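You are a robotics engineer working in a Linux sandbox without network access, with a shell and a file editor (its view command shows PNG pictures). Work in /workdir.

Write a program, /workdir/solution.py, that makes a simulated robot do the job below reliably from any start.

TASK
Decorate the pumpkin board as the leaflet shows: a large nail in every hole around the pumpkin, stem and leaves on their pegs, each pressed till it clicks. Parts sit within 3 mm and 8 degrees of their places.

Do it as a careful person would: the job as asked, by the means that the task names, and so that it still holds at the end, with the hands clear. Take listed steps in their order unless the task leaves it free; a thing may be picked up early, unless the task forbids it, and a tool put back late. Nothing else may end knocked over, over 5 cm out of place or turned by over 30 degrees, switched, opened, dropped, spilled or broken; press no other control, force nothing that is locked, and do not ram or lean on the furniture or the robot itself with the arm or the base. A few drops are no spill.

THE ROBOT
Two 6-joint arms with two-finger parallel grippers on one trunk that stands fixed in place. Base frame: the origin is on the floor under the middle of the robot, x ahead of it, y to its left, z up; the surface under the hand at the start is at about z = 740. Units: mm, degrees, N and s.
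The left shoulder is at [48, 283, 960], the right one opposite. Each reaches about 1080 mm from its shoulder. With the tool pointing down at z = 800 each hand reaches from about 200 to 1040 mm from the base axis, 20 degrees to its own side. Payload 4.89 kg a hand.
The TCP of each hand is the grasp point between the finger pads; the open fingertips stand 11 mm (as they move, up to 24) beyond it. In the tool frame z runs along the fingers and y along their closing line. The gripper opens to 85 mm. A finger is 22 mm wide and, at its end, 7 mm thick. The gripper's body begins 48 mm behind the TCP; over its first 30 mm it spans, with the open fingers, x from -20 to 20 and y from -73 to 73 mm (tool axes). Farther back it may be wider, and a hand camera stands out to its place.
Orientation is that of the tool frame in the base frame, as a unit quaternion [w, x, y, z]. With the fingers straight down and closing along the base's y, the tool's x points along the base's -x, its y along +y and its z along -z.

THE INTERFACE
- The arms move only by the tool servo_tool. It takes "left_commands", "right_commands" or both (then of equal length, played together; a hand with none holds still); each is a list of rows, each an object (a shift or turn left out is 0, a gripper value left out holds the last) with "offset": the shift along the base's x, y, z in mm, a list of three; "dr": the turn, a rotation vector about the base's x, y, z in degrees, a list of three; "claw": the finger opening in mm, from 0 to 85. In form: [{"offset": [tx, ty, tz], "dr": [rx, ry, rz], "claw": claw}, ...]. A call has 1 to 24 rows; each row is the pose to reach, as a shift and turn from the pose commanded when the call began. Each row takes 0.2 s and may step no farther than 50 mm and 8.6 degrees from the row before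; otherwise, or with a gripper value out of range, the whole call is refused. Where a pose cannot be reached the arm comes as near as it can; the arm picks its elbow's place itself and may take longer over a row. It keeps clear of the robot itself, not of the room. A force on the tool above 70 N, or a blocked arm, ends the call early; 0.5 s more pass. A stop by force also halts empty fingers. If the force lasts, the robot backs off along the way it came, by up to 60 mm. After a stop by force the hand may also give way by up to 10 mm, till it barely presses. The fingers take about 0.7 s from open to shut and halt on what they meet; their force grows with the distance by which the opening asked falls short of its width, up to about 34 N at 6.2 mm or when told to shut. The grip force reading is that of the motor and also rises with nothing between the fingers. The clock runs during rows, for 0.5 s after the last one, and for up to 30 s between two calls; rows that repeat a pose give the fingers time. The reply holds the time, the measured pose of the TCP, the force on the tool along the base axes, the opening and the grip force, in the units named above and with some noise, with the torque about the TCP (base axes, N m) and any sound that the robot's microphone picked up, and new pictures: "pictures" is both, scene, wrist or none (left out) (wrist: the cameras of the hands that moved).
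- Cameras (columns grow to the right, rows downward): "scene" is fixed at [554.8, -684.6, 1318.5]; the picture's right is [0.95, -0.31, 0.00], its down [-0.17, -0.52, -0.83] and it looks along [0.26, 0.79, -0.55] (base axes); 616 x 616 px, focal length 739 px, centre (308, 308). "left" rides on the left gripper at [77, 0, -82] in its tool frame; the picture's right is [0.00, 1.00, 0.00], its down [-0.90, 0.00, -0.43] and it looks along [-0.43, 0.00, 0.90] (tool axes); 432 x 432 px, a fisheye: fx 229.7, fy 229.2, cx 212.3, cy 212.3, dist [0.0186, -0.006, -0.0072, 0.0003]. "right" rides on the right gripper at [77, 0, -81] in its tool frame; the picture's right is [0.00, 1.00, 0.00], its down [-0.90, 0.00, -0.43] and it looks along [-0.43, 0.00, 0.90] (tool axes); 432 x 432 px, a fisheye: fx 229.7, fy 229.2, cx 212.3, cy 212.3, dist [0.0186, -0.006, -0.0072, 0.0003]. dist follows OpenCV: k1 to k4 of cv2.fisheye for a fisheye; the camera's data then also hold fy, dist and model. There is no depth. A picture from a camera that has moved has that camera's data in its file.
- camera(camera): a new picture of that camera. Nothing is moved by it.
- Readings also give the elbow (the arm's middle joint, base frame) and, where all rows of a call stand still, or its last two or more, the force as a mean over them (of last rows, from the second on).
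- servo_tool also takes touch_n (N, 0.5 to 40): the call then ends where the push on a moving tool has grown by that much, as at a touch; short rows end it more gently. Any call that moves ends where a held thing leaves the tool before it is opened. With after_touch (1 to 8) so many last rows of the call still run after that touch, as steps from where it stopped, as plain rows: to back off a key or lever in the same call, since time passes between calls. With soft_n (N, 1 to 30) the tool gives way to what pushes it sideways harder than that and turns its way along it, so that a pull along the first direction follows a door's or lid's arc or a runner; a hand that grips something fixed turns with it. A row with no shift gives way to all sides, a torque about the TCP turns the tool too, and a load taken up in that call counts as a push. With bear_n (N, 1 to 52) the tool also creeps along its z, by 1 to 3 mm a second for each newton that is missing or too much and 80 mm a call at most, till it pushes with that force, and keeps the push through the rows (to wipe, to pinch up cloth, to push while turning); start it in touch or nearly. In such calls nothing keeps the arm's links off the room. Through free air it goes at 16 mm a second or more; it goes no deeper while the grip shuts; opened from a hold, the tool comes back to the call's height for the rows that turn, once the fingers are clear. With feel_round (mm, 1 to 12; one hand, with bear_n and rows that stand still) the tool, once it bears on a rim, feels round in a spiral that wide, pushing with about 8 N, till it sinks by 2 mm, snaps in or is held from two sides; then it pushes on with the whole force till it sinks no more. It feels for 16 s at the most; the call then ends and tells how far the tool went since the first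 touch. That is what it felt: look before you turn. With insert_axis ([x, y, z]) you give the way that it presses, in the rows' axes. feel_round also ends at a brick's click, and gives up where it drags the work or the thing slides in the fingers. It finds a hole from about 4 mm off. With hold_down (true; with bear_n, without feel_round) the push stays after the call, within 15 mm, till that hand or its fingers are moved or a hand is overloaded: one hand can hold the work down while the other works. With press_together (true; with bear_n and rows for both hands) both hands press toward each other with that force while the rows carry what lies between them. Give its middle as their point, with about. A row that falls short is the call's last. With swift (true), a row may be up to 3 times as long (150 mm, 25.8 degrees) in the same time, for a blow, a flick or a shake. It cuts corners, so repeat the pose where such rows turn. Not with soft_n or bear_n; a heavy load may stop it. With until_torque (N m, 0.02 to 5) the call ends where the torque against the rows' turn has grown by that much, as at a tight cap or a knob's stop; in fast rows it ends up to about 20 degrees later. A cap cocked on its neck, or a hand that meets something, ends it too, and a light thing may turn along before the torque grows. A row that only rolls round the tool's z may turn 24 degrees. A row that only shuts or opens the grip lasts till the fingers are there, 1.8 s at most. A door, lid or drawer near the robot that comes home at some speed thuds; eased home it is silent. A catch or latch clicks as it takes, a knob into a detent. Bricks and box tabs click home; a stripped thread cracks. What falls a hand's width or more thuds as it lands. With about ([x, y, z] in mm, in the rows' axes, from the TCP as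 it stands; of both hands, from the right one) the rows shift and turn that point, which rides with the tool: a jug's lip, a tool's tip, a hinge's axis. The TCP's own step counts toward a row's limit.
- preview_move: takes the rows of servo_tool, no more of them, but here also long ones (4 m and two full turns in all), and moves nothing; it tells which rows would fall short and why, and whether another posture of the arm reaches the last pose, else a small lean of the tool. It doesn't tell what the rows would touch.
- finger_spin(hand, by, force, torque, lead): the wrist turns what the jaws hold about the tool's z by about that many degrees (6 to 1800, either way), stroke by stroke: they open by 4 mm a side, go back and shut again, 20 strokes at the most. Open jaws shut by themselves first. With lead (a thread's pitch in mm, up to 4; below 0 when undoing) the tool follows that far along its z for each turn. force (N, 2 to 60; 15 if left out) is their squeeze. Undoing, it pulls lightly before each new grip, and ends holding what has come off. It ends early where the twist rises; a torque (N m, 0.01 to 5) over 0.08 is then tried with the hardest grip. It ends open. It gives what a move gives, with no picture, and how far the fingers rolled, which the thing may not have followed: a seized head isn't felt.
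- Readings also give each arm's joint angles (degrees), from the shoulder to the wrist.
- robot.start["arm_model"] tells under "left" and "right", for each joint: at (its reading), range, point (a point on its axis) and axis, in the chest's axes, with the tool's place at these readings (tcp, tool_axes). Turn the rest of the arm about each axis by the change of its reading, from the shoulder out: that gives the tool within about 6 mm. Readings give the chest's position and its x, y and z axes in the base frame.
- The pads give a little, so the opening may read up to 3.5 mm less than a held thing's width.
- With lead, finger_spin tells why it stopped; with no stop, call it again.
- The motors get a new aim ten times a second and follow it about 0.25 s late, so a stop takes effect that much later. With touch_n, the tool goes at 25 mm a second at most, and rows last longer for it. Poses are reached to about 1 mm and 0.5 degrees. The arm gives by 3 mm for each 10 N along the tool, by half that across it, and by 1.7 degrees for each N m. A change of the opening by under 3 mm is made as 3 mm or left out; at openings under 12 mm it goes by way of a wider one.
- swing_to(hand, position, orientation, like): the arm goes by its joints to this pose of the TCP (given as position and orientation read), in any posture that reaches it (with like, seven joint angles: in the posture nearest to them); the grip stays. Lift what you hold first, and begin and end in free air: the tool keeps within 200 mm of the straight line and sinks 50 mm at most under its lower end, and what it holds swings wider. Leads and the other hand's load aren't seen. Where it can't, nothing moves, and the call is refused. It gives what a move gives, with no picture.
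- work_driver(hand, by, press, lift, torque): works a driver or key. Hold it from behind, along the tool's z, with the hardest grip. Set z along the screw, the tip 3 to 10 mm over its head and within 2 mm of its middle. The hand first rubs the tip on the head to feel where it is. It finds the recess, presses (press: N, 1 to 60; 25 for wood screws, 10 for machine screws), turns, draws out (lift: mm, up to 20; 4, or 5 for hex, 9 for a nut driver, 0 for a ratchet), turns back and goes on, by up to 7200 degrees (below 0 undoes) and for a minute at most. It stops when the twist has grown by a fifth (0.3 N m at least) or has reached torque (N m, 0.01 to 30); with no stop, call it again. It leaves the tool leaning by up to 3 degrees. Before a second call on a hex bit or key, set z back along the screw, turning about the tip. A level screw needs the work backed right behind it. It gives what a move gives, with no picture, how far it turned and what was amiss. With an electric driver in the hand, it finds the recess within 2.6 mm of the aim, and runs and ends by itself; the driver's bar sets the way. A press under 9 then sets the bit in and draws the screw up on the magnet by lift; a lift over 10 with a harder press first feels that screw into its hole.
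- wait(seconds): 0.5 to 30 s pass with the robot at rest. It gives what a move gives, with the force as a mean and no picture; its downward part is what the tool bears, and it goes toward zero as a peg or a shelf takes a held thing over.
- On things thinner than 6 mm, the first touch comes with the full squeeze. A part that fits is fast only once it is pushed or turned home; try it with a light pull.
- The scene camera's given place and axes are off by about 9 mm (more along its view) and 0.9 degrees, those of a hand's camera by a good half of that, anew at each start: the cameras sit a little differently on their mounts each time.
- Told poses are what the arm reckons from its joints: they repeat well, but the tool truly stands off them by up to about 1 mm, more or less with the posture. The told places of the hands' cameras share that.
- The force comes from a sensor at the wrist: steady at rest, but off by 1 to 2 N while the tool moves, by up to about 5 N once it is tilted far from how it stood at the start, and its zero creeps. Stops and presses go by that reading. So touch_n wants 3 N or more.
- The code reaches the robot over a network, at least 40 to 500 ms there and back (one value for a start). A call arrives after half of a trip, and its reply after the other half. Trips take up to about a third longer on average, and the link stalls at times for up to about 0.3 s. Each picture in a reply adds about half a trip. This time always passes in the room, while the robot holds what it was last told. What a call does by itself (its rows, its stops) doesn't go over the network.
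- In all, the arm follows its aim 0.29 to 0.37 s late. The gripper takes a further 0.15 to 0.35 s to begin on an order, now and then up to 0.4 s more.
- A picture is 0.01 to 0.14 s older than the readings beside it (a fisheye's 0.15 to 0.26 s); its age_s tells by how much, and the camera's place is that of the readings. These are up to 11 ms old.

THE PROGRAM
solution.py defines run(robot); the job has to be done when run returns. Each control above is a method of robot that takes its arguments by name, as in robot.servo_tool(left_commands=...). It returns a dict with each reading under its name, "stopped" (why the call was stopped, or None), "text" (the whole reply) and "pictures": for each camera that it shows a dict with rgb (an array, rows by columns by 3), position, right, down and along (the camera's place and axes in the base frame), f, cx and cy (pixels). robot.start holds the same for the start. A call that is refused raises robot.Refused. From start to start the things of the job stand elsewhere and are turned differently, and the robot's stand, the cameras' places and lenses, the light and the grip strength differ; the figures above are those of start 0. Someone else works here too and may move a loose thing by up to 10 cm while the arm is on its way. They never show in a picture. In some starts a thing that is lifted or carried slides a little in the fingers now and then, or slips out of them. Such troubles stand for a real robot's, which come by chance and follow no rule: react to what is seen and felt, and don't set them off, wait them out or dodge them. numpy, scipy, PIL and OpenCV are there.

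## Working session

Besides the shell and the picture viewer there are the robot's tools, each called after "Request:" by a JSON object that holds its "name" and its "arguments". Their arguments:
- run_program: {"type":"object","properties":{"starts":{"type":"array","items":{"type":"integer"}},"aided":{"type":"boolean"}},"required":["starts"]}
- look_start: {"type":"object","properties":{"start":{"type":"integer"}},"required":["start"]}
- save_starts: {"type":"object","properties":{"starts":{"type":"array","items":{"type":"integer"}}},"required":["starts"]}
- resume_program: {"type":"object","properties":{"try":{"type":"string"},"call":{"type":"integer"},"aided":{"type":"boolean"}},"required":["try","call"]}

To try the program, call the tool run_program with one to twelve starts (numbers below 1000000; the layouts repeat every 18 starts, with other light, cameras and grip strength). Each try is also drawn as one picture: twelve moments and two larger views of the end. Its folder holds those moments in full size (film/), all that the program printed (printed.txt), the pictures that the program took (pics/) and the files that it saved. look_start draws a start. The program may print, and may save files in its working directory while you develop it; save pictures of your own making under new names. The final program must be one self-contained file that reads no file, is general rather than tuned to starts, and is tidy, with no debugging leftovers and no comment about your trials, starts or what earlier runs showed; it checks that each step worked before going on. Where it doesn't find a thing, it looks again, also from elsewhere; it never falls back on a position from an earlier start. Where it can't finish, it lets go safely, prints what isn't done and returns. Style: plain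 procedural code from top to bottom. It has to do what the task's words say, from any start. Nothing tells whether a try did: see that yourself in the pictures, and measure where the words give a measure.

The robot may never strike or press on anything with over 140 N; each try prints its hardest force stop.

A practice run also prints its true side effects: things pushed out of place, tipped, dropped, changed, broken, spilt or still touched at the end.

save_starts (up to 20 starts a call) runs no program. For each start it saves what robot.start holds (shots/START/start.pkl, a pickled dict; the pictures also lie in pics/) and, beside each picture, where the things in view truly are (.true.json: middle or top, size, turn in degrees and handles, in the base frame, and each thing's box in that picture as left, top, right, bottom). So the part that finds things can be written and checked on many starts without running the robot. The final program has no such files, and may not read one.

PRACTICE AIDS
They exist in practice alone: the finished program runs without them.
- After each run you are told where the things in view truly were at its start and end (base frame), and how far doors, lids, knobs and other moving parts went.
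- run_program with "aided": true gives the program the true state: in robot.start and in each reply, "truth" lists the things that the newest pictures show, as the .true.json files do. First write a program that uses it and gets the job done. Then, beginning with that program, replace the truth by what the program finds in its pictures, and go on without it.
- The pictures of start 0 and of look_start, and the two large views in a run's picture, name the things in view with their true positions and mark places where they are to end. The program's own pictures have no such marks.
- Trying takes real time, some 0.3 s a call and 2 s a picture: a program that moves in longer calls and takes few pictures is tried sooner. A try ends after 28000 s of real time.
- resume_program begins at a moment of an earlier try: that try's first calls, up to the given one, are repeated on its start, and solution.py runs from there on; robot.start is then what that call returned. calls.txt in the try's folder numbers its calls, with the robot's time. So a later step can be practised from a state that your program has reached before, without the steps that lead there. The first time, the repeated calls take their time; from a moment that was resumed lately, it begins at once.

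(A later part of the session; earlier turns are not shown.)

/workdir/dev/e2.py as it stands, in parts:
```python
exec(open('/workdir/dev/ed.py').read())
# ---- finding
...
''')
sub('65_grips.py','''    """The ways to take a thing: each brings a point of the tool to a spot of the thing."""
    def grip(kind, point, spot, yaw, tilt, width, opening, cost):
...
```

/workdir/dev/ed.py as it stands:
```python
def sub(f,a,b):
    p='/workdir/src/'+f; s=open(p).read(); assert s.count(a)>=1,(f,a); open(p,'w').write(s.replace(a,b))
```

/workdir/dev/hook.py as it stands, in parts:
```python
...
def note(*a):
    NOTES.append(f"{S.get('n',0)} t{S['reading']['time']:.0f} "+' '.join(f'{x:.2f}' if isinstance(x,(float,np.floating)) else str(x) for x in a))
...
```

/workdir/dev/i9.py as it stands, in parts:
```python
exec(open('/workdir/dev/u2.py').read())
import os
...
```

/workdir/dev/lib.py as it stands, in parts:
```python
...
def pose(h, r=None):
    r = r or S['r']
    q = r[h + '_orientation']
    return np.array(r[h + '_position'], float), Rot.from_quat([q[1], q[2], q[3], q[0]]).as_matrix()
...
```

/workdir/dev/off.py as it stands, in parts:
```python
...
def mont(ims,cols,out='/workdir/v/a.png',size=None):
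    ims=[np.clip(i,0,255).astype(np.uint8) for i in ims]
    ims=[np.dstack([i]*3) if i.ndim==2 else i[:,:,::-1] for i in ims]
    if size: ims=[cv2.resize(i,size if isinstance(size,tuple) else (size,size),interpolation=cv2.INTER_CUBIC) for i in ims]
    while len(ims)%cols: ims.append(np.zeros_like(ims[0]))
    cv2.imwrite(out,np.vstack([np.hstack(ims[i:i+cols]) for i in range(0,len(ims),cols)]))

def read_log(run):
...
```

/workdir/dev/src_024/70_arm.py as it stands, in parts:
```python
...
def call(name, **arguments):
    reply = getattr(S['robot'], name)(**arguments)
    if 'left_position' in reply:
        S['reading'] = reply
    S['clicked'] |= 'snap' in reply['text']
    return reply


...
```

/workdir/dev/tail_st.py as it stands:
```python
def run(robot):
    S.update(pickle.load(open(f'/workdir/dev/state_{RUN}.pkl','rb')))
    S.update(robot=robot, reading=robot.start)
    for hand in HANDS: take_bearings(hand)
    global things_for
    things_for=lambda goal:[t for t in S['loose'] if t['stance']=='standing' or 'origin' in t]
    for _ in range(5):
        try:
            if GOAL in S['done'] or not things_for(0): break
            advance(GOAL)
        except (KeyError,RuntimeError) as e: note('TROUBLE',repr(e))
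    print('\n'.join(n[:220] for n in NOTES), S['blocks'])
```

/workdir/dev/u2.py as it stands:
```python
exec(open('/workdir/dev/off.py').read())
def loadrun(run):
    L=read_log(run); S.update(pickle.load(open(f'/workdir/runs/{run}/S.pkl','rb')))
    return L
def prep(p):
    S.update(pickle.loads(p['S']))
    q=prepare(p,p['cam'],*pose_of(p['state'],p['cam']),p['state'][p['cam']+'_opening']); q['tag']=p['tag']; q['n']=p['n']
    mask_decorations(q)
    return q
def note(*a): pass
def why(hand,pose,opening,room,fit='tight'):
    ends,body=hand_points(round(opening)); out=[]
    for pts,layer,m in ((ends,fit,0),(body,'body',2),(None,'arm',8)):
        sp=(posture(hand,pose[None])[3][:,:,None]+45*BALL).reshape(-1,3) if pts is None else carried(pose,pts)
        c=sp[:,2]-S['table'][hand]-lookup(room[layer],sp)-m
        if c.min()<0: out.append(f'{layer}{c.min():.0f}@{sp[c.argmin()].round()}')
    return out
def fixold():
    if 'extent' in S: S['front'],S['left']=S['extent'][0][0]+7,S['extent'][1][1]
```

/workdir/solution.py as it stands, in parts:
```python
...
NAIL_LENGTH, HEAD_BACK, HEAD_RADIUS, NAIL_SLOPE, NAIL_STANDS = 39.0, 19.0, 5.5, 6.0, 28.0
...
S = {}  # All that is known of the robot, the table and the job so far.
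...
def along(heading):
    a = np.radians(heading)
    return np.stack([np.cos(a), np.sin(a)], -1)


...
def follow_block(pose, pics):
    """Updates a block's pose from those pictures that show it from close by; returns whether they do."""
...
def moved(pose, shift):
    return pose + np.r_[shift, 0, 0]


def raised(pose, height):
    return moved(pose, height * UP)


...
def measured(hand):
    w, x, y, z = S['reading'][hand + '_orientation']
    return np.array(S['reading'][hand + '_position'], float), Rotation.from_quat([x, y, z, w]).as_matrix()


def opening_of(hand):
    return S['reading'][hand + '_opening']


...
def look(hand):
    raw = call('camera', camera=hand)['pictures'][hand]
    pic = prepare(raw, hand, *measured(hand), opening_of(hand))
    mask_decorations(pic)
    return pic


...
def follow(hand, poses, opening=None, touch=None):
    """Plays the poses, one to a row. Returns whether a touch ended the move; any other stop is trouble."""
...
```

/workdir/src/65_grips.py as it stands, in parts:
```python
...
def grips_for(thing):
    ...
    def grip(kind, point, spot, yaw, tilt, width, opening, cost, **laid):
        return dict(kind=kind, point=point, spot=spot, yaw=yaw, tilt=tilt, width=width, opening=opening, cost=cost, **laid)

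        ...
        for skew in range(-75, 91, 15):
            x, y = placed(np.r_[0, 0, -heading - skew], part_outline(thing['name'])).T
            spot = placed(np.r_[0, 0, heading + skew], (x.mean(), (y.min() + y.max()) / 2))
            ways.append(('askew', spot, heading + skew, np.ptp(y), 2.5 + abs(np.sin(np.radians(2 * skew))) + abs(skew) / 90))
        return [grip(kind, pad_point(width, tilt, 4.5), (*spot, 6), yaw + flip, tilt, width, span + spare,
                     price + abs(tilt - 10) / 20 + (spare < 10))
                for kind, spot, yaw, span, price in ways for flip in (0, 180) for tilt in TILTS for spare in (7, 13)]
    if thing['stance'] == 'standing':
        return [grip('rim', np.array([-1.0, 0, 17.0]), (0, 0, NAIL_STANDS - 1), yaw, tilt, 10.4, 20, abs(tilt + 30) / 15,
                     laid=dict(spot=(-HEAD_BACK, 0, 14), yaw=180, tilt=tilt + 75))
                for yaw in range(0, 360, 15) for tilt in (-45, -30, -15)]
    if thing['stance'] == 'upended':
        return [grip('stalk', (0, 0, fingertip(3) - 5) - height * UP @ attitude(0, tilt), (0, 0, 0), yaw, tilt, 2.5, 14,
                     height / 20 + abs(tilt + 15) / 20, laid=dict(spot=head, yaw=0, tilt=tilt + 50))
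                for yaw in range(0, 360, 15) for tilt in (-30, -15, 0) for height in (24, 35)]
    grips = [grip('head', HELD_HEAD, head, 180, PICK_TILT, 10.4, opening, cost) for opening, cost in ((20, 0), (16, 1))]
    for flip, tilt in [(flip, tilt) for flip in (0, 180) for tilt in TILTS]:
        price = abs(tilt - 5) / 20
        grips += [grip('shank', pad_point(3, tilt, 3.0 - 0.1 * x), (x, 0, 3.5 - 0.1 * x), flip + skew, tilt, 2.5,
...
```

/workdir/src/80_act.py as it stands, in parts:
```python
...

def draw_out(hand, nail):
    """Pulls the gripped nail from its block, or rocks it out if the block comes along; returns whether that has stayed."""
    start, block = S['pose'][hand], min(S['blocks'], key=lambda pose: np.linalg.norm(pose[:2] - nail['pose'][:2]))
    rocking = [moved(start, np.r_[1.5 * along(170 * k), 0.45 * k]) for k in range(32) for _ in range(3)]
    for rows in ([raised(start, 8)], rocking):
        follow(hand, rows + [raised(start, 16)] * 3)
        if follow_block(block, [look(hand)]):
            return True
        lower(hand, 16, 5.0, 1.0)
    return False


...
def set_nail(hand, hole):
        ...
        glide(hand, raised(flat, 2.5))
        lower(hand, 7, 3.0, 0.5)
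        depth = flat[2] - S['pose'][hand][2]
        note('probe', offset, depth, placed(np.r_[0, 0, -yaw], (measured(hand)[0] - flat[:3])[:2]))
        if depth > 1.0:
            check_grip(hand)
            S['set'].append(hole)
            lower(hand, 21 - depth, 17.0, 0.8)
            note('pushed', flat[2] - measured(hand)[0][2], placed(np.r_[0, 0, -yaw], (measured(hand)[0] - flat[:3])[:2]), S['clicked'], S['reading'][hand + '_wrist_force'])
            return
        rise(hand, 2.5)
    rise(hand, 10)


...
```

View /workdir/v/a.png

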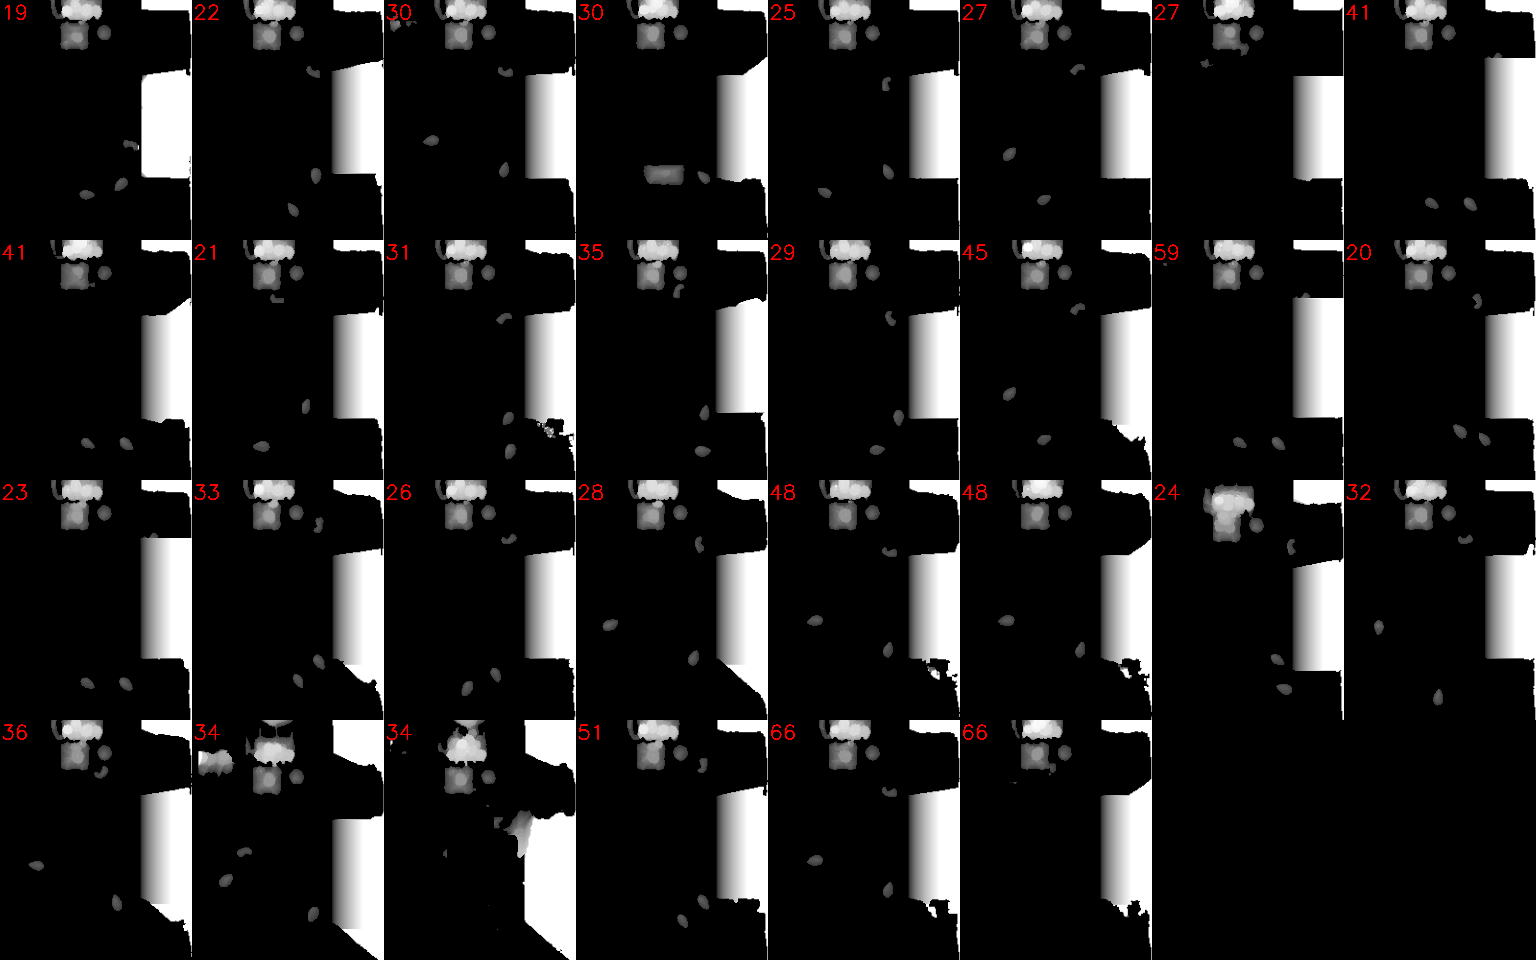

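Request:
{"name": "resume_program", "arguments": {"try": "025_start66", "call": 430, "aided": true}}

```text
start 66: the program ran to its end; ended at 1187 s after 76 calls; force stops 0; side effects: none; picture: runs/029_start66/film.png
truly, at the start (base frame, mm): drilled pumpkin board middle [810.0, 25.0, 753.0], turned -90.0 degrees; large nail middle [958.0, 106.0, 743.0], turned -100.0 degrees; large nail middle [639.0, -70.0, 743.0], turned -88.0 degrees; large nail middle [635.0, 232.0, 743.0], turned 88.0 degrees; large nail middle [516.0, 193.0, 743.0], turned -143.0 degrees; large nail middle [635.0, 138.0, 743.0], turned 154.0 degrees; large nail middle [526.0, -12.0, 743.0], turned -146.0 degrees; large nail middle [676.0, -259.0, 743.0], turned -98.0 degrees; large nail middle [800.0, -242.0, 743.0], turned 41.0 degrees; large nail middle [860.0, -132.0, 743.0], turned 99.0 degrees; large nail middle [627.0, -178.0, 743.0], turned 156.0 degrees; large nail middle [545.0, -235.0, 743.0], turned 161.0 degrees; large nail middle [969.0, -252.0, 743.0], turned -4.0 degrees; large nail middle [612.0, 20.0, 743.0], turned 138.0 degrees; curly stem middle [903.0, -204.0, 746.0], turned 75.0 degrees; thick green leaf middle [898.0, 204.0, 746.0], turned -87.0 degrees
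truly, at the end (base frame, mm): drilled pumpkin board middle [810.0, 25.0, 753.0], turned -90.0 degrees; large nail middle [854.0, -34.0, 766.0], turned -134.0 degrees; large nail middle [831.0, -60.0, 766.0], turned -176.0 degrees; large nail middle [635.0, 232.0, 743.0], turned 88.0 degrees; large nail middle [516.0, 193.0, 743.0], turned -143.0 degrees; large nail middle [766.0, -68.0, 766.0], turned 136.0 degrees; large nail middle [736.0, -51.0, 766.0], turned 135.0 degrees; large nail middle [792.0, 368.0, 743.0], turned 136.0 degrees; large nail middle [526.0, -12.0, 743.0], turned -146.0 degrees; large nail middle [676.0, -259.0, 743.0], turned -98.0 degrees; large nail middle [800.0, -242.0, 743.0], turned 41.0 degrees; large nail middle [863.0, -3.0, 766.0], turned -144.0 degrees; large nail middle [627.0, -178.0, 743.0], turned 156.0 degrees; large nail middle [545.0, -235.0, 743.0], turned 161.0 degrees; large nail middle [969.0, -252.0, 743.0], turned -4.0 degrees; large nail middle [799.0, -72.0, 766.0], turned 132.0 degrees
1162 t1031 GOAL 5 left rim -30 False
1168 t1041 doubt (array([719.9 , 247.34,   0.  ]), 0.98, 0.0)
1175 t1051 look nail [720.22 247.48   0.  ] 0.79 -> (array([720.  , 247.51,   0.  ]), 0.95, 0.0)
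1179 t1063 take left rim -30 0 [-1.  0. 17.] touched False 0.00 [-0.14  0.49  0.11]
1181 t1066 width 10.40 26.50
1185 t1075 TEXT stopped in row 3 (left hand): the held thing left the tool; the commanded pose is now the measured one
1186 t1076 TROUBLE RuntimeError('the left hand was stopped on its way')
1186 t1076 GOAL 5 left rim -30 False
1191 t1082 block [15.22  8.65 14.08] 0.89
1191 t1082 doubt (array([736.34, 243.85,   0.  ]), 1.0, 0.0)
1198 t1093 look nail [720.   247.51   0.  ] 0.95 -> (array([733.32, 246.37,   0.  ]), 0.9, 0.0)
1202 t1106 take left rim -30 15 [-1.  0. 17.] touched False 0.00 [-0.18  0.05  0.11]
1204 t1108 width 10.40 26.80
1206 t1110 block [12.3  14.37 12.61] 0.70
1211 t1128 laid [580. 100.  40.] -0.50 10.80
1213 t1133 GOAL 5 left head 50.00 True
1218 t1138 look nail [580. 100.  40.] 1.00 -> (array([579.65, 107.59,  32.99]), 0.99, 0.53)
1222 t1149 take left head 50.00 180 [-7.3  0.  20.6] touched True 0.17 [-0.21 -0.01 -0.1 ]
1224 t1152 width 10.40 26.90
1228 t1162 board [809.11  24.23 270.35]
1233 t1171 nail 5 yaw -30.00 drop 1.44 True [-0.59 -0.3 ]
1235 t1178 probe (0, 0) 4.50 [0.79 0.26]
1236 t1183 pushed 12.40 [0.96 0.36] True [-3.4, -1.1, 16.2] [array([787.4 , 252.94,  27.08]), array([ 760.29, -179.97,    0.04])]
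cpu 4 MB 182 pics 16 surveys [0] trouble 1
```

```bash
cd /workdir && cat > dev/i10.py <<'E'
exec(open('/workdir/dev/u2.py').read())
L=read_log(sys.argv[1]); ims=[]
for p in L:
    print(p['n'],p['tag'][:30],[(u['centre'],u.get('tilt'),u['yaw']) for u in p['truth'] or [] if u['name']=='large nail' and np.linalg.norm(np.array(u['centre'][:2])-(725,248))<45 and u['centre'][2]>755], p['state'][p['cam']+'_position'],p['state'][p['cam']+'_wrist_force'])
    if 'draw_out' in p['tag']:
        im=p['rgb'].copy(); cv2.putText(im,str(p['n']),(5,25),0,0.8,(255,0,0),2); ims.append(im)
mont(ims,2,size=700)
E
python3 dev/i10.py 029_start66
```

```text
1166 look_over/look_before_grip/fet [([720.0, 248.0, 767.0], 0, 66.0)] [805.9, 268.4, 832.8] [0.0, -2.4, 0.7]
1168 look_before_grip/fetch/advance [([720.0, 248.0, 767.0], 0, 66.0)] [711.3, 247.1, 828.8] [0.2, -1.3, 1.1]
1171 look_over/examine/fetch [([720.0, 248.0, 767.0], 0, 66.0)] [763.4, 322.9, 773.4] [0.6, 0.1, 0.9]
1173 look_over/examine/fetch [([720.0, 248.0, 767.0], 0, 66.0)] [719.0, 349.5, 772.5] [1.0, -0.5, 0.7]
1175 look_over/examine/fetch [([720.0, 248.0, 767.0], 0, 66.0)] [718.6, 297.4, 772.4] [0.4, 0.4, 0.9]
1183 draw_out/grasp/take [([722.0, 248.0, 782.0], 9, 80.0)] [710.4, 247.7, 814.4] [-2.4, -0.9, 0.4]
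1189 look_over/look_before_grip/fet [([733.0, 246.0, 773.0], 2, 81.0)] [802.8, 297.1, 832.0] [-1.1, -1.1, 1.4]
1191 look_before_grip/fetch/advance [([733.0, 246.0, 773.0], 2, 81.0)] [711.1, 245.0, 828.7] [-0.6, -1.6, 1.2]
1194 look_over/examine/fetch [([733.0, 246.0, 773.0], 2, 81.0)] [742.9, 324.0, 773.4] [-0.1, -0.9, 0.7]
1196 look_over/examine/fetch [([733.0, 246.0, 773.0], 2, 81.0)] [698.3, 350.6, 773.0] [-0.3, -0.9, 0.0]
1198 look_over/examine/fetch [([733.0, 246.0, 773.0], 2, 81.0)] [698.5, 297.4, 772.6] [0.1, 0.7, -0.1]
1206 draw_out/grasp/take [([733.0, 246.0, 788.0], 8, 94.0)] [724.1, 244.2, 822.1] [0.0, -1.4, -0.6]
1216 look_over/look_before_grip/fet [] [590.4, 108.8, 788.1] [0.0, -1.4, 1.3]
1218 look_before_grip/fetch/advance [] [557.3, 80.6, 794.4] [0.6, -0.8, 1.3]
1228 over_pumpkin/set_nail/fetch [] [755.6, 42.7, 824.0] [-1.0, -2.0, 1.0]
1233 set_nail/fetch/advance [] [720.8, -42.5, 818.7] [-0.6, -1.1, 0.3]
```

View /workdir/v/a.png

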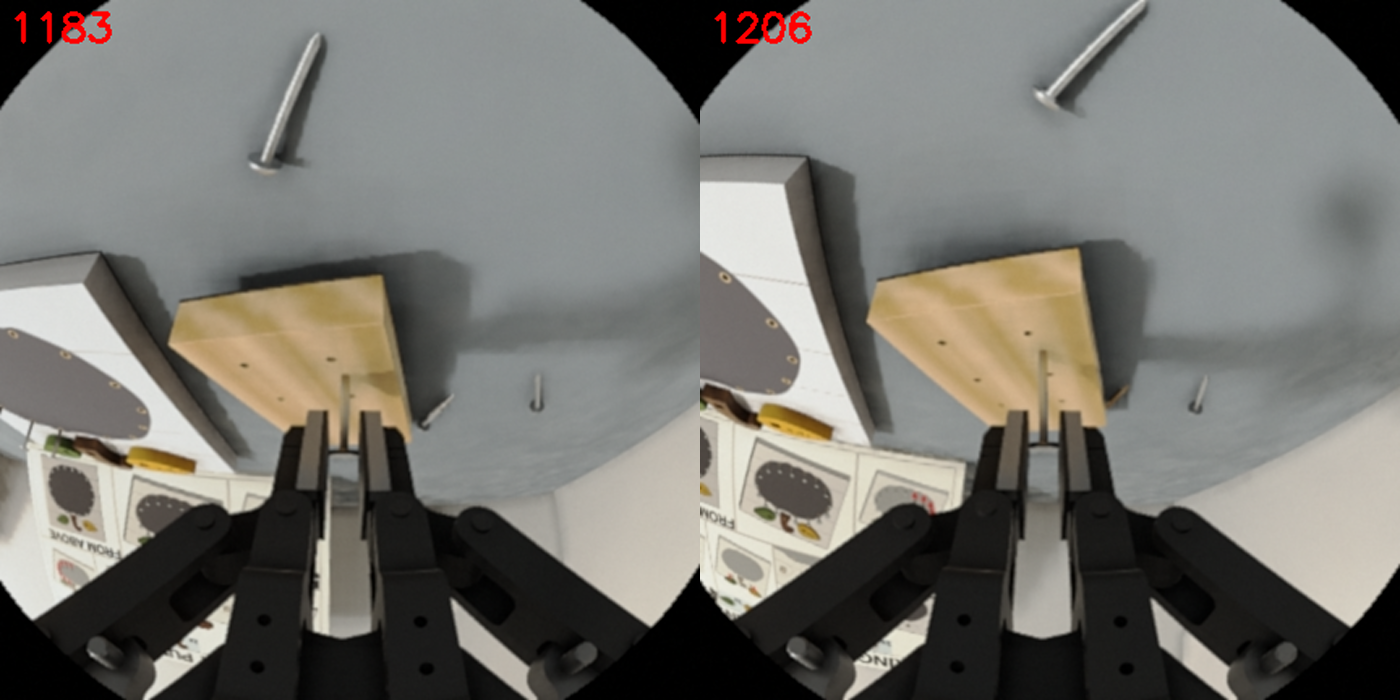

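```bash
cd /workdir && python3 - <<'E'
exec(open('dev/ed.py').read())
sub('65_grips.py',"""        return [grip('rim', np.array([-1.0, 0, 17.0]), (0, 0, NAIL_STANDS - 1), yaw, tilt, 10.4, 20, abs(tilt + 30) / 15,
                     laid=dict(spot=(-HEAD_BACK, 0, 14), yaw=180, tilt=tilt + 75))
                for yaw in range(0, 360, 15) for tilt in (-45, -30, -15)]""",
"""        return [grip('rim', np.array([0, 0, 12.0]), (0, 0, NAIL_STANDS - 1), yaw, 0, 10.4, 20, 0,
                     laid=dict(spot=(-HEAD_BACK + 6, 0, 24), yaw=180, tilt=55)) for yaw in range(0, 360, 30)]""")
E
cat > dev/tail_st2.py <<'E'
def truth_near(hand,tag):
    pic=look(hand); t=S['reading'].get('truth') or []
    b=min(S['blocks'],key=lambda p:np.linalg.norm(p[:2]-SPOT)).copy(); ok=follow_block(b,[pic])
    note(tag,[(u['centre'],u.get('tilt'),u['yaw']) for u in t if u['name']=='large nail' and np.linalg.norm(np.array(u['centre'][:2])-SPOT)<45 and u['centre'][2]>755],measured(hand)[0],opening_of(hand),S['reading'][hand+'_wrist_force'],ok,b)
def draw_out(hand, nail):
    start, block = S['pose'][hand], min(S['blocks'], key=lambda pose: np.linalg.norm(pose[:2] - nail['pose'][:2]))
    truth_near(hand,'gripped')
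    try:
        for k0 in range(0,32,8):
            follow(hand,[moved(start, np.r_[1.5 * along(170 * k), 0.45 * k]) for k in range(k0,k0+8) for _ in range(3)]); truth_near(hand,f'rocked {k0+8}')
        follow(hand,[raised(start,16)]*3)
    finally: truth_near(hand,'end')
    return follow_block(block,[look(hand)])
E
(cat src/[0-9]*.py dev/hook.py; echo "RUN='025_start66'; GOAL=5; SPOT=(720,248)"; cat dev/tail_st2.py dev/tail_st.py dev/tail.py) > solution.py
```

```text
(no output)
```

Request:
{"name": "resume_program", "arguments": {"try": "025_start66", "call": 430, "aided": true}}

```text
start 66: the program ran to its end; ended at 1493 s after 225 calls; force stops 0; side effects: none; picture: runs/030_start66/film.png
truly, at the start (base frame, mm): drilled pumpkin board middle [810.0, 25.0, 753.0], turned -90.0 degrees; large nail middle [958.0, 106.0, 743.0], turned -100.0 degrees; large nail middle [639.0, -70.0, 743.0], turned -88.0 degrees; large nail middle [635.0, 232.0, 743.0], turned 88.0 degrees; large nail middle [516.0, 193.0, 743.0], turned -143.0 degrees; large nail middle [635.0, 138.0, 743.0], turned 154.0 degrees; large nail middle [526.0, -12.0, 743.0], turned -146.0 degrees; large nail middle [676.0, -259.0, 743.0], turned -98.0 degrees; large nail middle [800.0, -242.0, 743.0], turned 41.0 degrees; large nail middle [860.0, -132.0, 743.0], turned 99.0 degrees; large nail middle [627.0, -178.0, 743.0], turned 156.0 degrees; large nail middle [545.0, -235.0, 743.0], turned 161.0 degrees; large nail middle [969.0, -252.0, 743.0], turned -4.0 degrees; large nail middle [612.0, 20.0, 743.0], turned 138.0 degrees; curly stem middle [903.0, -204.0, 746.0], turned 75.0 degrees; thick green leaf middle [898.0, 204.0, 746.0], turned -87.0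 degrees
truly, at the end (base frame, mm): drilled pumpkin board middle [810.0, 25.0, 753.0], turned -90.0 degrees; large nail middle [854.0, -34.0, 766.0], turned -134.0 degrees; large nail middle [831.0, -60.0, 766.0], turned -176.0 degrees; large nail middle [635.0, 232.0, 743.0], turned 88.0 degrees; large nail middle [817.0, 308.0, 743.0], turned 94.0 degrees; large nail middle [516.0, 193.0, 743.0], turned -143.0 degrees; large nail middle [766.0, -68.0, 766.0], turned 136.0 degrees; large nail middle [757.0, 260.0, 761.0], turned 119.0 degrees; large nail middle [792.0, 368.0, 743.0], turned 136.0 degrees; large nail middle [526.0, -12.0, 743.0], turned -146.0 degrees; large nail middle [676.0, -259.0, 743.0], turned -98.0 degrees; large nail middle [800.0, -242.0, 743.0], turned 41.0 degrees; large nail middle [863.0, -3.0, 766.0], turned -144.0 degrees; large nail middle [627.0, -178.0, 743.0], turned 156.0 degrees; large nail middle [545.0, -235.0, 743.0], turned 161.0 degrees; large nail middle [969.0, -252.0, 743.0], turned -4.0 degrees
1162 t1031 GOAL 5 left rim 0 False
1168 t1040 doubt (array([720.22, 247.48,   0.  ]), 0.95, 0.0)
1175 t1051 look nail [720.22 247.48   0.  ] 0.79 -> (array([720.02, 247.67,   0.  ]), 0.93, 0.0)
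1179 t1063 take left rim 0 0 [ 0.  0. 12.] touched False 0.00 [-0.12 -0.07  0.03]
1181 t1066 width 10.40 26.20
1182 t1066 gripped [([722.0, 247.0, 767.0], 1, 77.0)] [719.7 247.6 796.6] 10.40 [-1.2, 0.6, 2.9] False [760.1  230.35   0.26]
1183 t1069 TEXT stopped in row 6 (left hand): the held thing left the tool; the commanded pose is now the measured one
1184 t1069 end [([740.0, 248.0, 768.0], 3, 81.0)] [718.8 248.  797.4] 0.00 [0.7, -0.3, 0.3] False [760.1  230.35   0.26]
1185 t1071 TROUBLE RuntimeError('the left hand was stopped on its way')
1185 t1071 GOAL 5 left rim 0 False
1190 t1077 block [21.82 10.42 14.46] 0.95
1190 t1077 doubt (array([740.24, 247.91,   0.  ]), 0.96, 0.0)
1197 t1088 look nail [720.02 247.67   0.  ] 0.93 -> (array([740.47, 248.42,   0.  ]), 0.97, 0.0)
1201 t1100 take left rim 0 30 [ 0.  0. 12.] touched False 0.00 [ 0.13 -0.02 -0.17]
1203 t1103 width 10.40 26.80
1204 t1103 gripped [([742.0, 250.0, 768.0], 3, 79.0)] [740.6 248.4 796.4] 10.40 [0.3, 0.3, 1.0] False [782.28 240.78  14.7 ]
1206 t1110 rocked 8 [([740.0, 250.0, 775.0], 5, 80.0)] [739.9 249.9 799.2] 10.40 [0.1, 0.5, -0.5] False [782.28 240.78  14.7 ]
1208 t1116 rocked 16 [([739.0, 248.0, 776.0], 3, 79.0)] [742.  249.  802.8] 10.40 [0.5, -0.8, -0.7] False [782.28 240.78  14.7 ]
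1210 t1122 rocked 24 [([741.0, 247.0, 779.0], 2, 77.0)] [741.3 247.3 806.6] 10.40 [0.5, 0.7, 0.6] False [782.28 240.78  14.7 ]
1212 t1129 rocked 32 [([739.0, 247.0, 783.0], 2, 77.0)] [739.5 247.2 810.6] 10.40 [0.1, -0.2, 0.8] False [782.28 240.78  14.7 ]
1214 t1131 end [([740.0, 248.0, 784.0], 2, 77.0)] [740.6 248.8 812.3] 10.40 [0.6, -0.1, -0.1] False [782.28 240.78  14.7 ]
1217 t1136 GOAL 5 left rim 0 False
1222 t1143 block [-0.19 -1.77 -2.11] 0.98
1222 t1143 doubt None
1229 t1152 look nail [740.47 248.42   0.  ] 0.97 -> None
1229 t1152 search [740.47 248.42]
1277 t1249 leaflet 989.00 425
1387 t1493 leaflet 989.00 429
1387 t1493 SURVEY [('na', [800.0, -243.0, 334.0], 1.08), ('na', [969.0, -253.0, 288.0], 1.07), ('na', [634.0, 232.0, 156.0], 1.06), ('na', [527.0, -13.0, 282.0], 1.06), ('na', [793.0, 368.0, 204.0], 1.02), ('na', [515.0, [array([782.16, 238.64,  12.66]), array([ 760.15, -180.29,   -0.01])]
cpu 78 MB 576 pics 96 surveys [0, 8] trouble 1
```

```bash
cd /workdir && for r in 018_start33 018_start48 019_start30 019_start33 019_start48 020_start48 022_start48 023_start48; do echo "== $r"; grep -v SURVEY runs/$r/notes.txt | grep -vE "doubt|look nail|board|probe|drop|pushed" | cut -c1-190 | head -12; done; diff dev/src_019_twohand/80_act.py dev/src_024/80_act.py | grep '^<' | head -60
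```

```text
== 018_start33
131 t246 TRIAL 0 0 0 w 10.70 f [0.4, 0.0, 0.4] [0.6, 0.2, 0.6] [0.4, 0.0, -0.3] b0 [ 0.47 -0.17 -0.23] 1.00 b1 [-0.24  0.13  0.05] 0.96
132 t249 back 0.00
151 t286 TRIAL 0 0 1 w 10.70 f [0.0, -0.3, -0.1] [0.0, -0.2, 0.7] [0.7, -0.4, 0.3] b0 [-0.34 -0.13 -0.04] 0.95 b1 [-2.66 -0.25 -1.33] 0.95
152 t289 back 4.27
169 t313 TRIAL 0 2 0 w 10.70 f [0.4, -0.2, 0.6] [0.3, -0.8, 0.8] [-0.2, -0.1, 0.4] b0 [-2.6   0.24 -1.23] 0.97 b1 [0.   0.   0.04] 0.96
170 t316 back 0.00
189 t353 TRIAL 0 2 1 w 10.70 f [0.6, -0.3, 0.5] [0.0, -0.1, 0.5] [0.5, -0.9, 1.0] b0 [0.31 1.9  0.67] 0.95 b1 [-1.92  0.54 -0.63] 0.96
190 t356 back 0.00
207 t382 TRIAL 60 0 0 w 10.40 f [0.6, 0.1, -0.4] [0.9, -0.1, 0.1] [0.5, -0.3, -0.1] b0 [-1.93  1.24 -0.39] 0.76 b1 [-0.16 -0.71  0.23] 0.90
208 t384 back 0.00
227 t421 TRIAL 60 0 1 w 10.70 f [0.7, 0.2, 0.6] [1.0, 0.1, 0.5] [1.3, -0.4, 0.4] b0 [-0.04 -0.27  0.14] 0.72 b1 [-0.87 -1.78 -1.25] 0.79
228 t424 back 5.07
== 018_start48
130 t288 TRIAL 0 0 0 w 10.70 f [0.8, -0.8, 0.4] [-3.3, 2.1, 3.7] [1.6, -0.6, -1.7] b0 [ 3.25  9.99 13.  ] 0.90 b1 [-8.73 -1.17  0.95] 0.69
131 t291 back 7.44
146 t315 TEXT stopped in row 1 (left hand): the held thing left the tool; the commanded pose is now the measured one
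== 019_start30
115 t205 GOAL 4 left head -34.00 True
131 t263 take left head -34.00 0 [-7.3  0.  20.6] touched False 0.00 [ 0.01 -0.23  0.28]
132 t264 hold [763.55 202.11 777.84 105.   -32.  ]
137 t278 width 10.90 43.60
137 t278 before [-1.2, 2.7, 0.8] [0.0, 0.5, 2.1] True
138 t281 TEXT stopped in row 10 (right hand): the force on the tool passed its limit at 70 N (the readings are from after the stop); the commanded pose is now the measured one
139 t283 TROUBLE RuntimeError('the left hand was stopped on its way')
139 t283 GOAL 4 left head -34.00 True
158 t340 take left head -34.00 15 [-7.3  0.  20.6] touched False 0.00 [ 0.12 -0.08 -0.22]
159 t341 hold [764.26 199.46 775.85 105.   -40.  ]
163 t354 width 0.00 35.20
165 t358 GOAL 4 left head -34.00 True
== 019_start33
116 t193 GOAL 4 right head -34.00 True
135 t261 take right head -34.00 45 [-7.3  0.  20.6] touched False 0.00 [-0.04  0.01  0.09]
136 t262 hold [805.56 248.19 777.32 -90.   -32.  ]
142 t278 width 10.70 28.00
142 t278 before [-1.6, -0.1, 3.0] [0.0, 0.6, 1.3] True
147 t301 after [-1.6, -0.2, 3.3] [-0.5, 1.0, 0.6] 10.70
149 t305 TEXT left hand out of reach, approached as far as the arm can: row 5 (row 5: the arm would meet the other arm; short by 29.0 mm and 4.0 degrees)
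150 t307 TEXT right hand out of reach, approached as far as the arm can: row 1 (row 1: the arm can't take that pose from this posture; short by 0.0 mm and 3.0 degrees)
150 t307 TROUBLE RuntimeError('the left hand was stopped on its way')
150 t307 GOAL 4 right head -34.00 True
152 t314 TEXT left hand out of reach, approached as far as the arm can: row 2 (row 2: the arm would meet the other arm; short by 32.0 mm and 5.0 degrees)
152 t314 TROUBLE RuntimeError('the left hand was stopped on its way')
== 019_start48
115 t230 GOAL 4 left head -34.00 True
131 t292 take left head -34.00 0 [-7.3  0.  20.6] touched False 0.00 [ 0.05 -0.05  0.24]
132 t294 hold [763.41 201.73 777.76 105.   -32.  ]
137 t310 TEXT stopped in row 1 (right hand): the force on the tool passed its limit at 70 N (the readings are from after the stop); the commanded pose is now the measured one
137 t310 width 10.50 41.40
137 t310 before [0.4, 0.0, 1.1] [-0.1, 0.2, 0.7] True
142 t334 after [0.3, -0.4, 0.5] [1.0, -1.0, -0.3] 0.00
146 t344 block [ 9.81 10.51  9.93] 0.91
149 t353 GOAL 4 left head -34.00 True
161 t392 search [719.52 247.55]
== 020_start48
469 t231 GOAL 4 left head -34.00 True
485 t262 take left head -34.00 0 [-7.3  0.  20.6] touched False 0.00 [0.25 0.25 0.34]
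486 t264 hold None
487 t265 width 10.70 42.00
487 t265 before [0.2, 1.8, 1.9] [-0.2, 0.3, 0.0] False
492 t290 after [0.2, -0.2, 0.5] [-0.3, 0.4, -0.1] 10.50
493 t290 block [-1.5   7.56 10.01] 0.98
496 t297 GOAL 4 left head -34.00 True
508 t314 search [720.02 247.55]
524 t347 GOAL 4 left shank 0 False
534 t371 take left shank 0 180 [ 0.    0.   21.06] touched True 0.44 [ 0.1  -0.04  0.07]
536 t374 width 2.70 36.50
== 022_start48
481 t261 take right shank 60 0 [-9.9   0.   22.46] touched True 0.72 [-0.55  0.48  0.39]
483 t264 width 3.10 36.00
486 t274 TEXT stopped in row 7 (right hand): the held thing left the tool; the commanded pose is now the measured one
== 023_start48
481 t261 take right shank 60 0 [-9.9   0.   22.46] touched True 0.72 [-0.69 -0.29  0.39]
483 t264 width 3.10 36.10
488 t282 UPENDED 0.74
490 t287 search [769.58   4.13]
517 t353 GOAL 4 left stalk -15 False
534 t389 take left stalk -15 0 [ 6.21  0.   42.54] touched False 0.00 [-0.17 -0.23 -0.47]
536 t392 width 2.70 36.40
540 t406 laid [540. 300.  40.] -0.50 2.70
542 t410 GOAL 4 left head 50.00 True
552 t431 take left head 50.00 180 [-7.3  0.  20.6] touched True 0.77 [-0.14 -0.05  0.5 ]
554 t434 width 10.50 41.60
579 t494 take right shank 60 0 [-9.9   0.   22.46] touched True 0.52 [-0.09 -0.16  0.19]
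< def hold_block(hand, nail, beside):
<     """Presses the nail's block onto the table, beside the other hand; returns whether this hand got there."""
<     pose = holding_pose(hand, nail, beside)
<     note('hold', pose)
<     return (pose is not None and travel(hand, raised(pose, 25), 0, obstacles(hand, beside=beside))
<             and (lower(hand, 14, 6.0, 3.0) or lower(hand, 30, 20.0, 1.0)))
< 
< 
< def draw_out(hand, nail, steadied):
<     """Draws the gripped nail out of its block, rocking it if the block is loose; returns whether the block has stayed."""
<     start, block = S['pose'][hand], block_of(nail)
<     strokes = [moved(start, np.r_[(0 if steadied else 1.5) * along(170 * k), 0.5 * k]) for k in range(32)]
<     note('before', S['reading']['left_wrist_force'], S['reading']['right_wrist_force'], steadied)
<     follow(hand, np.r_[np.repeat(strokes, 3, 0), [raised(start, 17)] * 3])
<     note('after', S['reading']['left_wrist_force'], S['reading']['right_wrist_force'], opening_of(hand))
<     park(OTHER[hand])
<     if agreement > 0.6 and np.abs(pose - block).max() < 5:
<         return True
<     lower(hand, 17, 5.0, 1.0)
<     return False
< def grasp(hand, thing, grip, load, pose):
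<     """Shuts the fingers on the thing; from then on it counts as held if they have it as planned and it is free."""
<     standing = thing['stance'] == 'standing'
<     steadied = standing and hold_block(OTHER[hand], thing, pose)
<     width = set_fingers(hand, 0)
<     note('width', width, S['reading'][hand + '_gripper_force'])
<     as_planned = width > 8 if grip['kind'] == 'askew' else abs(width - grip['width']) < 2.6
<     if as_planned and (width > 1 or grip['kind'] == 'faces') and (not standing or draw_out(hand, thing, steadied)):
<         S['held'] = dict(thing=dict(thing), grip=grip, load=load, width=width, low=low, tries=0)
<         forget(thing)
<         try:
<             grasp(hand, thing, grip, load, pose)
<         finally:
<             if not S['held']:
<                 set_fingers(hand, grip['opening'])
<     for pose in islice(pressing_poses(hand, spot, top, room, 24), 20):
<         if travel(hand, raised(pose, 25), 0, room):
```

```bash
cd /workdir && cat > dev/i11.py <<'E'
exec(open('/workdir/dev/off.py').read())
import os
for run in ['025_start66','027_start66','018_start48','020_start48','019_start30','019_start48','018_start33','019_start33','025_start51','016_start30','017_start48','016_start33']:
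    try: L=read_log(run)
    except Exception as e: print(run,e); continue
    spot=(720,248) if int(run.split('start')[1])%18==12 else (772,205)
    last=None; out=[]
    for p in L:
        b=[(u['centre'],u.get('tilt'),u['yaw']) for u in p['truth'] or [] if u['name']=='large nail' and np.linalg.norm(np.array(u['centre'][:2])-spot)<30 and u['centre'][2]>763]
        if b and b!=last: out.append((p['n'],*[int(x) for x in b[0][0]],b[0][1],int(b[0][2]))); last=b
    print(run,out[:12]); print('    ',[(l.split()[0],l.split()[5],l.split()[6]) for l in open(f'runs/{run}/notes.txt') if ' take ' in l and ('-34' in l or 'rim' in l) or 'TRIAL' in l][:8])
E
python3 dev/i11.py
```

```text
025_start66 [(4, 720, 248, 767, 0, 66), (454, 728, 248, 769, 2, 80), (607, 726, 247, 774, 0, 80), (830, 731, 249, 775, 1, 90)]
     [('446', '-34.00', '0'), ('821', '-34.00', '15'), ('852', '-34.00', '15'), ('881', '-34.00', '30')]
027_start66 [(1166, 720, 248, 767, 0, 66), (1182, 718, 242, 767, 0, 69), (1198, 721, 243, 768, 2, 86), (1200, 732, 246, 769, 3, 96)]
     [('1178', '-30', '0'), ('1195', '-30', '15')]
018_start48 [(4, 720, 248, 767, 0, 66), (126, 719, 248, 767, 1, 80), (130, 709, 248, 775, 5, 80), (136, 712, 248, 774, 3, 79), (144, 714, 246, 774, 3, 79)]
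     [('130', '0', 'w')]
020_start48 [(472, 720, 248, 767, 0, 66), (493, 717, 248, 783, 3, 77)]
     [('485', '-34.00', '0')]
019_start30 [(4, 720, 248, 767, 0, 66), (145, 718, 248, 774, 1, 79)]
     [('131', '-34.00', '0'), ('158', '-34.00', '15'), ('184', '-34.00', '30')]
019_start48 [(4, 720, 248, 767, 0, 66)]
     [('131', '-34.00', '0')]
018_start33 [(4, 772, 205, 766, 1, 50), (127, 772, 205, 766, 2, 50), (131, 772, 205, 775, 2, 50), (137, 772, 205, 766, 1, 50), (145, 772, 205, 766, 2, 49), (151, 770, 205, 775, 7, 46), (157, 768, 205, 766, 2, 49), (165, 768, 206, 766, 3, 47), (169, 768, 206, 775, 3, 47), (175, 768, 205, 766, 3, 47), (183, 769, 208, 766, 3, 45), (189, 768, 208, 775, 3, 46)]
     [('131', '0', 'w'), ('151', '1', 'w'), ('169', '0', 'w'), ('189', '1', 'w'), ('207', '0', 'w'), ('227', '1', 'w'), ('245', '0', 'w'), ('265', '1', 'w')]
019_start33 [(4, 772, 205, 766, 1, 50)]
     [('135', '-34.00', '45')]
025_start51 [(4, 772, 205, 766, 1, 50), (282, 771, 205, 782, 3, 48)]
     [('274', '-34.00', '0')]
016_start30 [(4, 720, 248, 767, 0, 66), (354, 713, 243, 767, 0, 70), (358, 732, 238, 767, 0, 69)]
     []
017_start48 [(4, 720, 248, 767, 0, 66)]
     [('757', '-34.00', '0')]
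016_start33 [(4, 772, 205, 766, 1, 50)]
     [('301', '-34.00', '0')]
```

```bash
cd /workdir && python3 - <<'E'
exec(open('dev/ed.py').read())
sub('65_grips.py',"""        return [grip('rim', np.array([0, 0, 12.0]), (0, 0, NAIL_STANDS - 1), yaw, 0, 10.4, 20, 0,
                     laid=dict(spot=(-HEAD_BACK + 6, 0, 24), yaw=180, tilt=55)) for yaw in range(0, 360, 30)]""",
"""        return [grip('rim', np.array([-1.0, 0, 17.0]), (0, 0, NAIL_STANDS - 1), yaw, -30, 10.4, 20, 0,
                     laid=dict(spot=(-HEAD_BACK, 0, 14), yaw=180, tilt=45)) for yaw in range(0, 360, 60)]""")
E
cat > dev/tail_st2.py <<'E'
def truth_near(hand,tag):
    pic=look(hand); t=S['reading'].get('truth') or []
    b=min(S['blocks'],key=lambda p:np.linalg.norm(p[:2]-SPOT)).copy(); ok=follow_block(b,[pic])
    note(tag,[(u['centre'],u.get('tilt'),u['yaw']) for u in t if u['name']=='large nail' and np.linalg.norm(np.array(u['centre'][:2])-SPOT)<45 and u['centre'][2]>755],measured(hand)[0],opening_of(hand),S['reading'][hand+'_wrist_force'],ok,b)
    return ok
def draw_out(hand, nail):
    start, block = S['pose'][hand], min(S['blocks'], key=lambda pose: np.linalg.norm(pose[:2] - nail['pose'][:2]))
    try:
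        follow(hand,[raised(start,8)]+[raised(start,16)]*2); truth_near(hand,'pulled')
        for k0 in range(0,32,8):
            follow(hand,[moved(start, np.r_[1.5 * along(170 * k), 16]) for k in range(k0,k0+8) for _ in range(3)])
            if truth_near(hand,f'rocked {k0+8}'): break
    finally: truth_near(hand,'end')
    raise KeyError
E
sed -i 's/except (KeyError,RuntimeError) as e: note(.TROUBLE.,repr(e))/except RuntimeError as e: note("TROUBLE",repr(e))\n        except KeyError: break/' dev/tail_st.py
sed -i 's/if GOAL in S\[.done.\] or not things_for(0): break/if GOAL in S["done"] or not (S["held"] or [t for t in things_for(0) if t["score"]>0]): break/' dev/tail_st.py
(cat src/[0-9]*.py dev/hook.py; echo "RUN='025_start66'; GOAL=5; SPOT=(720,248)"; cat dev/tail_st2.py dev/tail_st.py dev/tail.py) > solution.py
```

```text
(no output)
```

Request:
{"name": "resume_program", "arguments": {"try": "025_start66", "call": 430, "aided": true}}

```text
start 66: the program ran to its end; ended at 1140 s after 63 calls; force stops 0; side effects: none; picture: runs/031_start66/film.png
truly, at the start (base frame, mm): drilled pumpkin board middle [810.0, 25.0, 753.0], turned -90.0 degrees; large nail middle [958.0, 106.0, 743.0], turned -100.0 degrees; large nail middle [639.0, -70.0, 743.0], turned -88.0 degrees; large nail middle [635.0, 232.0, 743.0], turned 88.0 degrees; large nail middle [516.0, 193.0, 743.0], turned -143.0 degrees; large nail middle [635.0, 138.0, 743.0], turned 154.0 degrees; large nail middle [526.0, -12.0, 743.0], turned -146.0 degrees; large nail middle [676.0, -259.0, 743.0], turned -98.0 degrees; large nail middle [800.0, -242.0, 743.0], turned 41.0 degrees; large nail middle [860.0, -132.0, 743.0], turned 99.0 degrees; large nail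 middle [627.0, -178.0, 743.0], turned 156.0 degrees; large nail middle [545.0, -235.0, 743.0], turned 161.0 degrees; large nail middle [969.0, -252.0, 743.0], turned -4.0 degrees; large nail middle [612.0, 20.0, 743.0], turned 138.0 degrees; curly stem middle [903.0, -204.0, 746.0], turned 75.0 degrees; thick green leaf middle [898.0, 204.0, 746.0], turned -87.0 degrees
truly, at the end (base frame, mm): drilled pumpkin board middle [810.0, 25.0, 753.0], turned -90.0 degrees; large nail middle [854.0, -34.0, 766.0], turned -134.0 degrees; large nail middle [831.0, -60.0, 766.0], turned -176.0 degrees; large nail middle [632.0, 229.0, 743.0], turned 89.0 degrees; large nail middle [817.0, 308.0, 743.0], turned 94.0 degrees; large nail middle [516.0, 193.0, 743.0], turned -143.0 degrees; large nail middle [766.0, -68.0, 766.0], turned 136.0 degrees; large nail middle [639.0, 281.0, 743.0], turned 70.0 degrees; large nail middle [792.0, 368.0, 743.0], turned 136.0 degrees; large nail middle [526.0, -12.0, 743.0], turned -146.0 degrees; large nail middle [676.0, -259.0, 743.0], turned -98.0 degrees; large nail middle [800.0, -242.0, 743.0], turned 41.0 degrees; large nail middle [863.0, -3.0, 766.0], turned -144.0 degrees; large nail middle [627.0, -178.0, 743.0], turned 156.0 degrees; large nail middle [545.0, -235.0, 743.0], turned 161.0 degrees; large nail middle [969.0, -252.0, 743.0], turned -4.0 degrees
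1162 t1031 GOAL 5 left rim -30 False
1168 t1041 doubt (array([719.94, 247.34,   0.  ]), 0.98, 0.0)
1175 t1051 look nail [720.22 247.48   0.  ] 0.79 -> (array([720.02, 247.53,   0.  ]), 0.95, 0.0)
1179 t1064 take left rim -30 0 [-1.  0. 17.] touched False 0.00 [-0.65 -0.13  0.11]
1181 t1067 width 10.40 26.60
1183 t1068 pulled [([723.0, 248.0, 783.0], 9, 80.0)] [710.8 247.5 814.7] 10.40 [-1.9, -1.5, 0.2] False [760.09 230.2    0.25]
1185 t1075 rocked 8 [([717.0, 249.0, 779.0], 9, 80.0)] [710.2 248.9 814.6] 10.40 [-1.6, -1.8, 1.2] False [760.09 230.2    0.25]
1186 t1080 TEXT stopped in row 19 (left hand): the held thing left the tool; the commanded pose is now the measured one
1187 t1080 end [([703.0, 248.0, 774.0], 4, 81.0)] [712.2 248.7 815.2] 0.00 [-1.4, -1.6, 1.2] False [760.09 230.2    0.25]
1188 t1082 TROUBLE RuntimeError('the left hand was stopped on its way')
1188 t1082 GOAL 5 left rim -30 False
1194 t1091 block [-15.43   9.93  14.85] 0.95
1194 t1091 doubt (array([706.31, 247.91,   0.  ]), 0.99, 0.0)
1201 t1100 look nail [720.02 247.53   0.  ] 0.95 -> (array([704.08, 247.71,   0.  ]), 0.93, 0.0)
1205 t1112 take left rim -30 60 [-1.  0. 17.] touched False 0.00 [0.11 0.2  0.41]
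1207 t1115 width 10.80 26.60
1209 t1117 pulled [([697.0, 238.0, 790.0], 4, 80.0)] [699.5 239.9 823.4] 10.40 [-0.1, 0.3, -0.3] False [744.35 240.41  15.03]
1210 t1119 TEXT stopped in row 1 (left hand): the held thing left the tool; the commanded pose is now the measured one
1211 t1119 block [-11.1  -17.08   3.48] 0.76
1211 t1119 end [([688.0, 229.0, 777.0], 12, 88.0)] [699.6 240.  822.6] 0.00 [1.0, 0.2, 1.1] True [733.25 223.33  18.51]
1212 t1121 TROUBLE RuntimeError('the left hand was stopped on its way')
1212 t1121 GOAL 5 left rim -30 False
1218 t1130 block [-11.1  -16.29   3.48] 0.72
1218 t1130 doubt None
1225 t1140 look nail [704.08 247.71   0.  ] 0.93 -> None [array([733.76, 222.9 ,  19.72]), array([ 760.29, -179.97,    0.04])]
cpu 3 MB 180 pics 20 surveys [0] trouble 2
```

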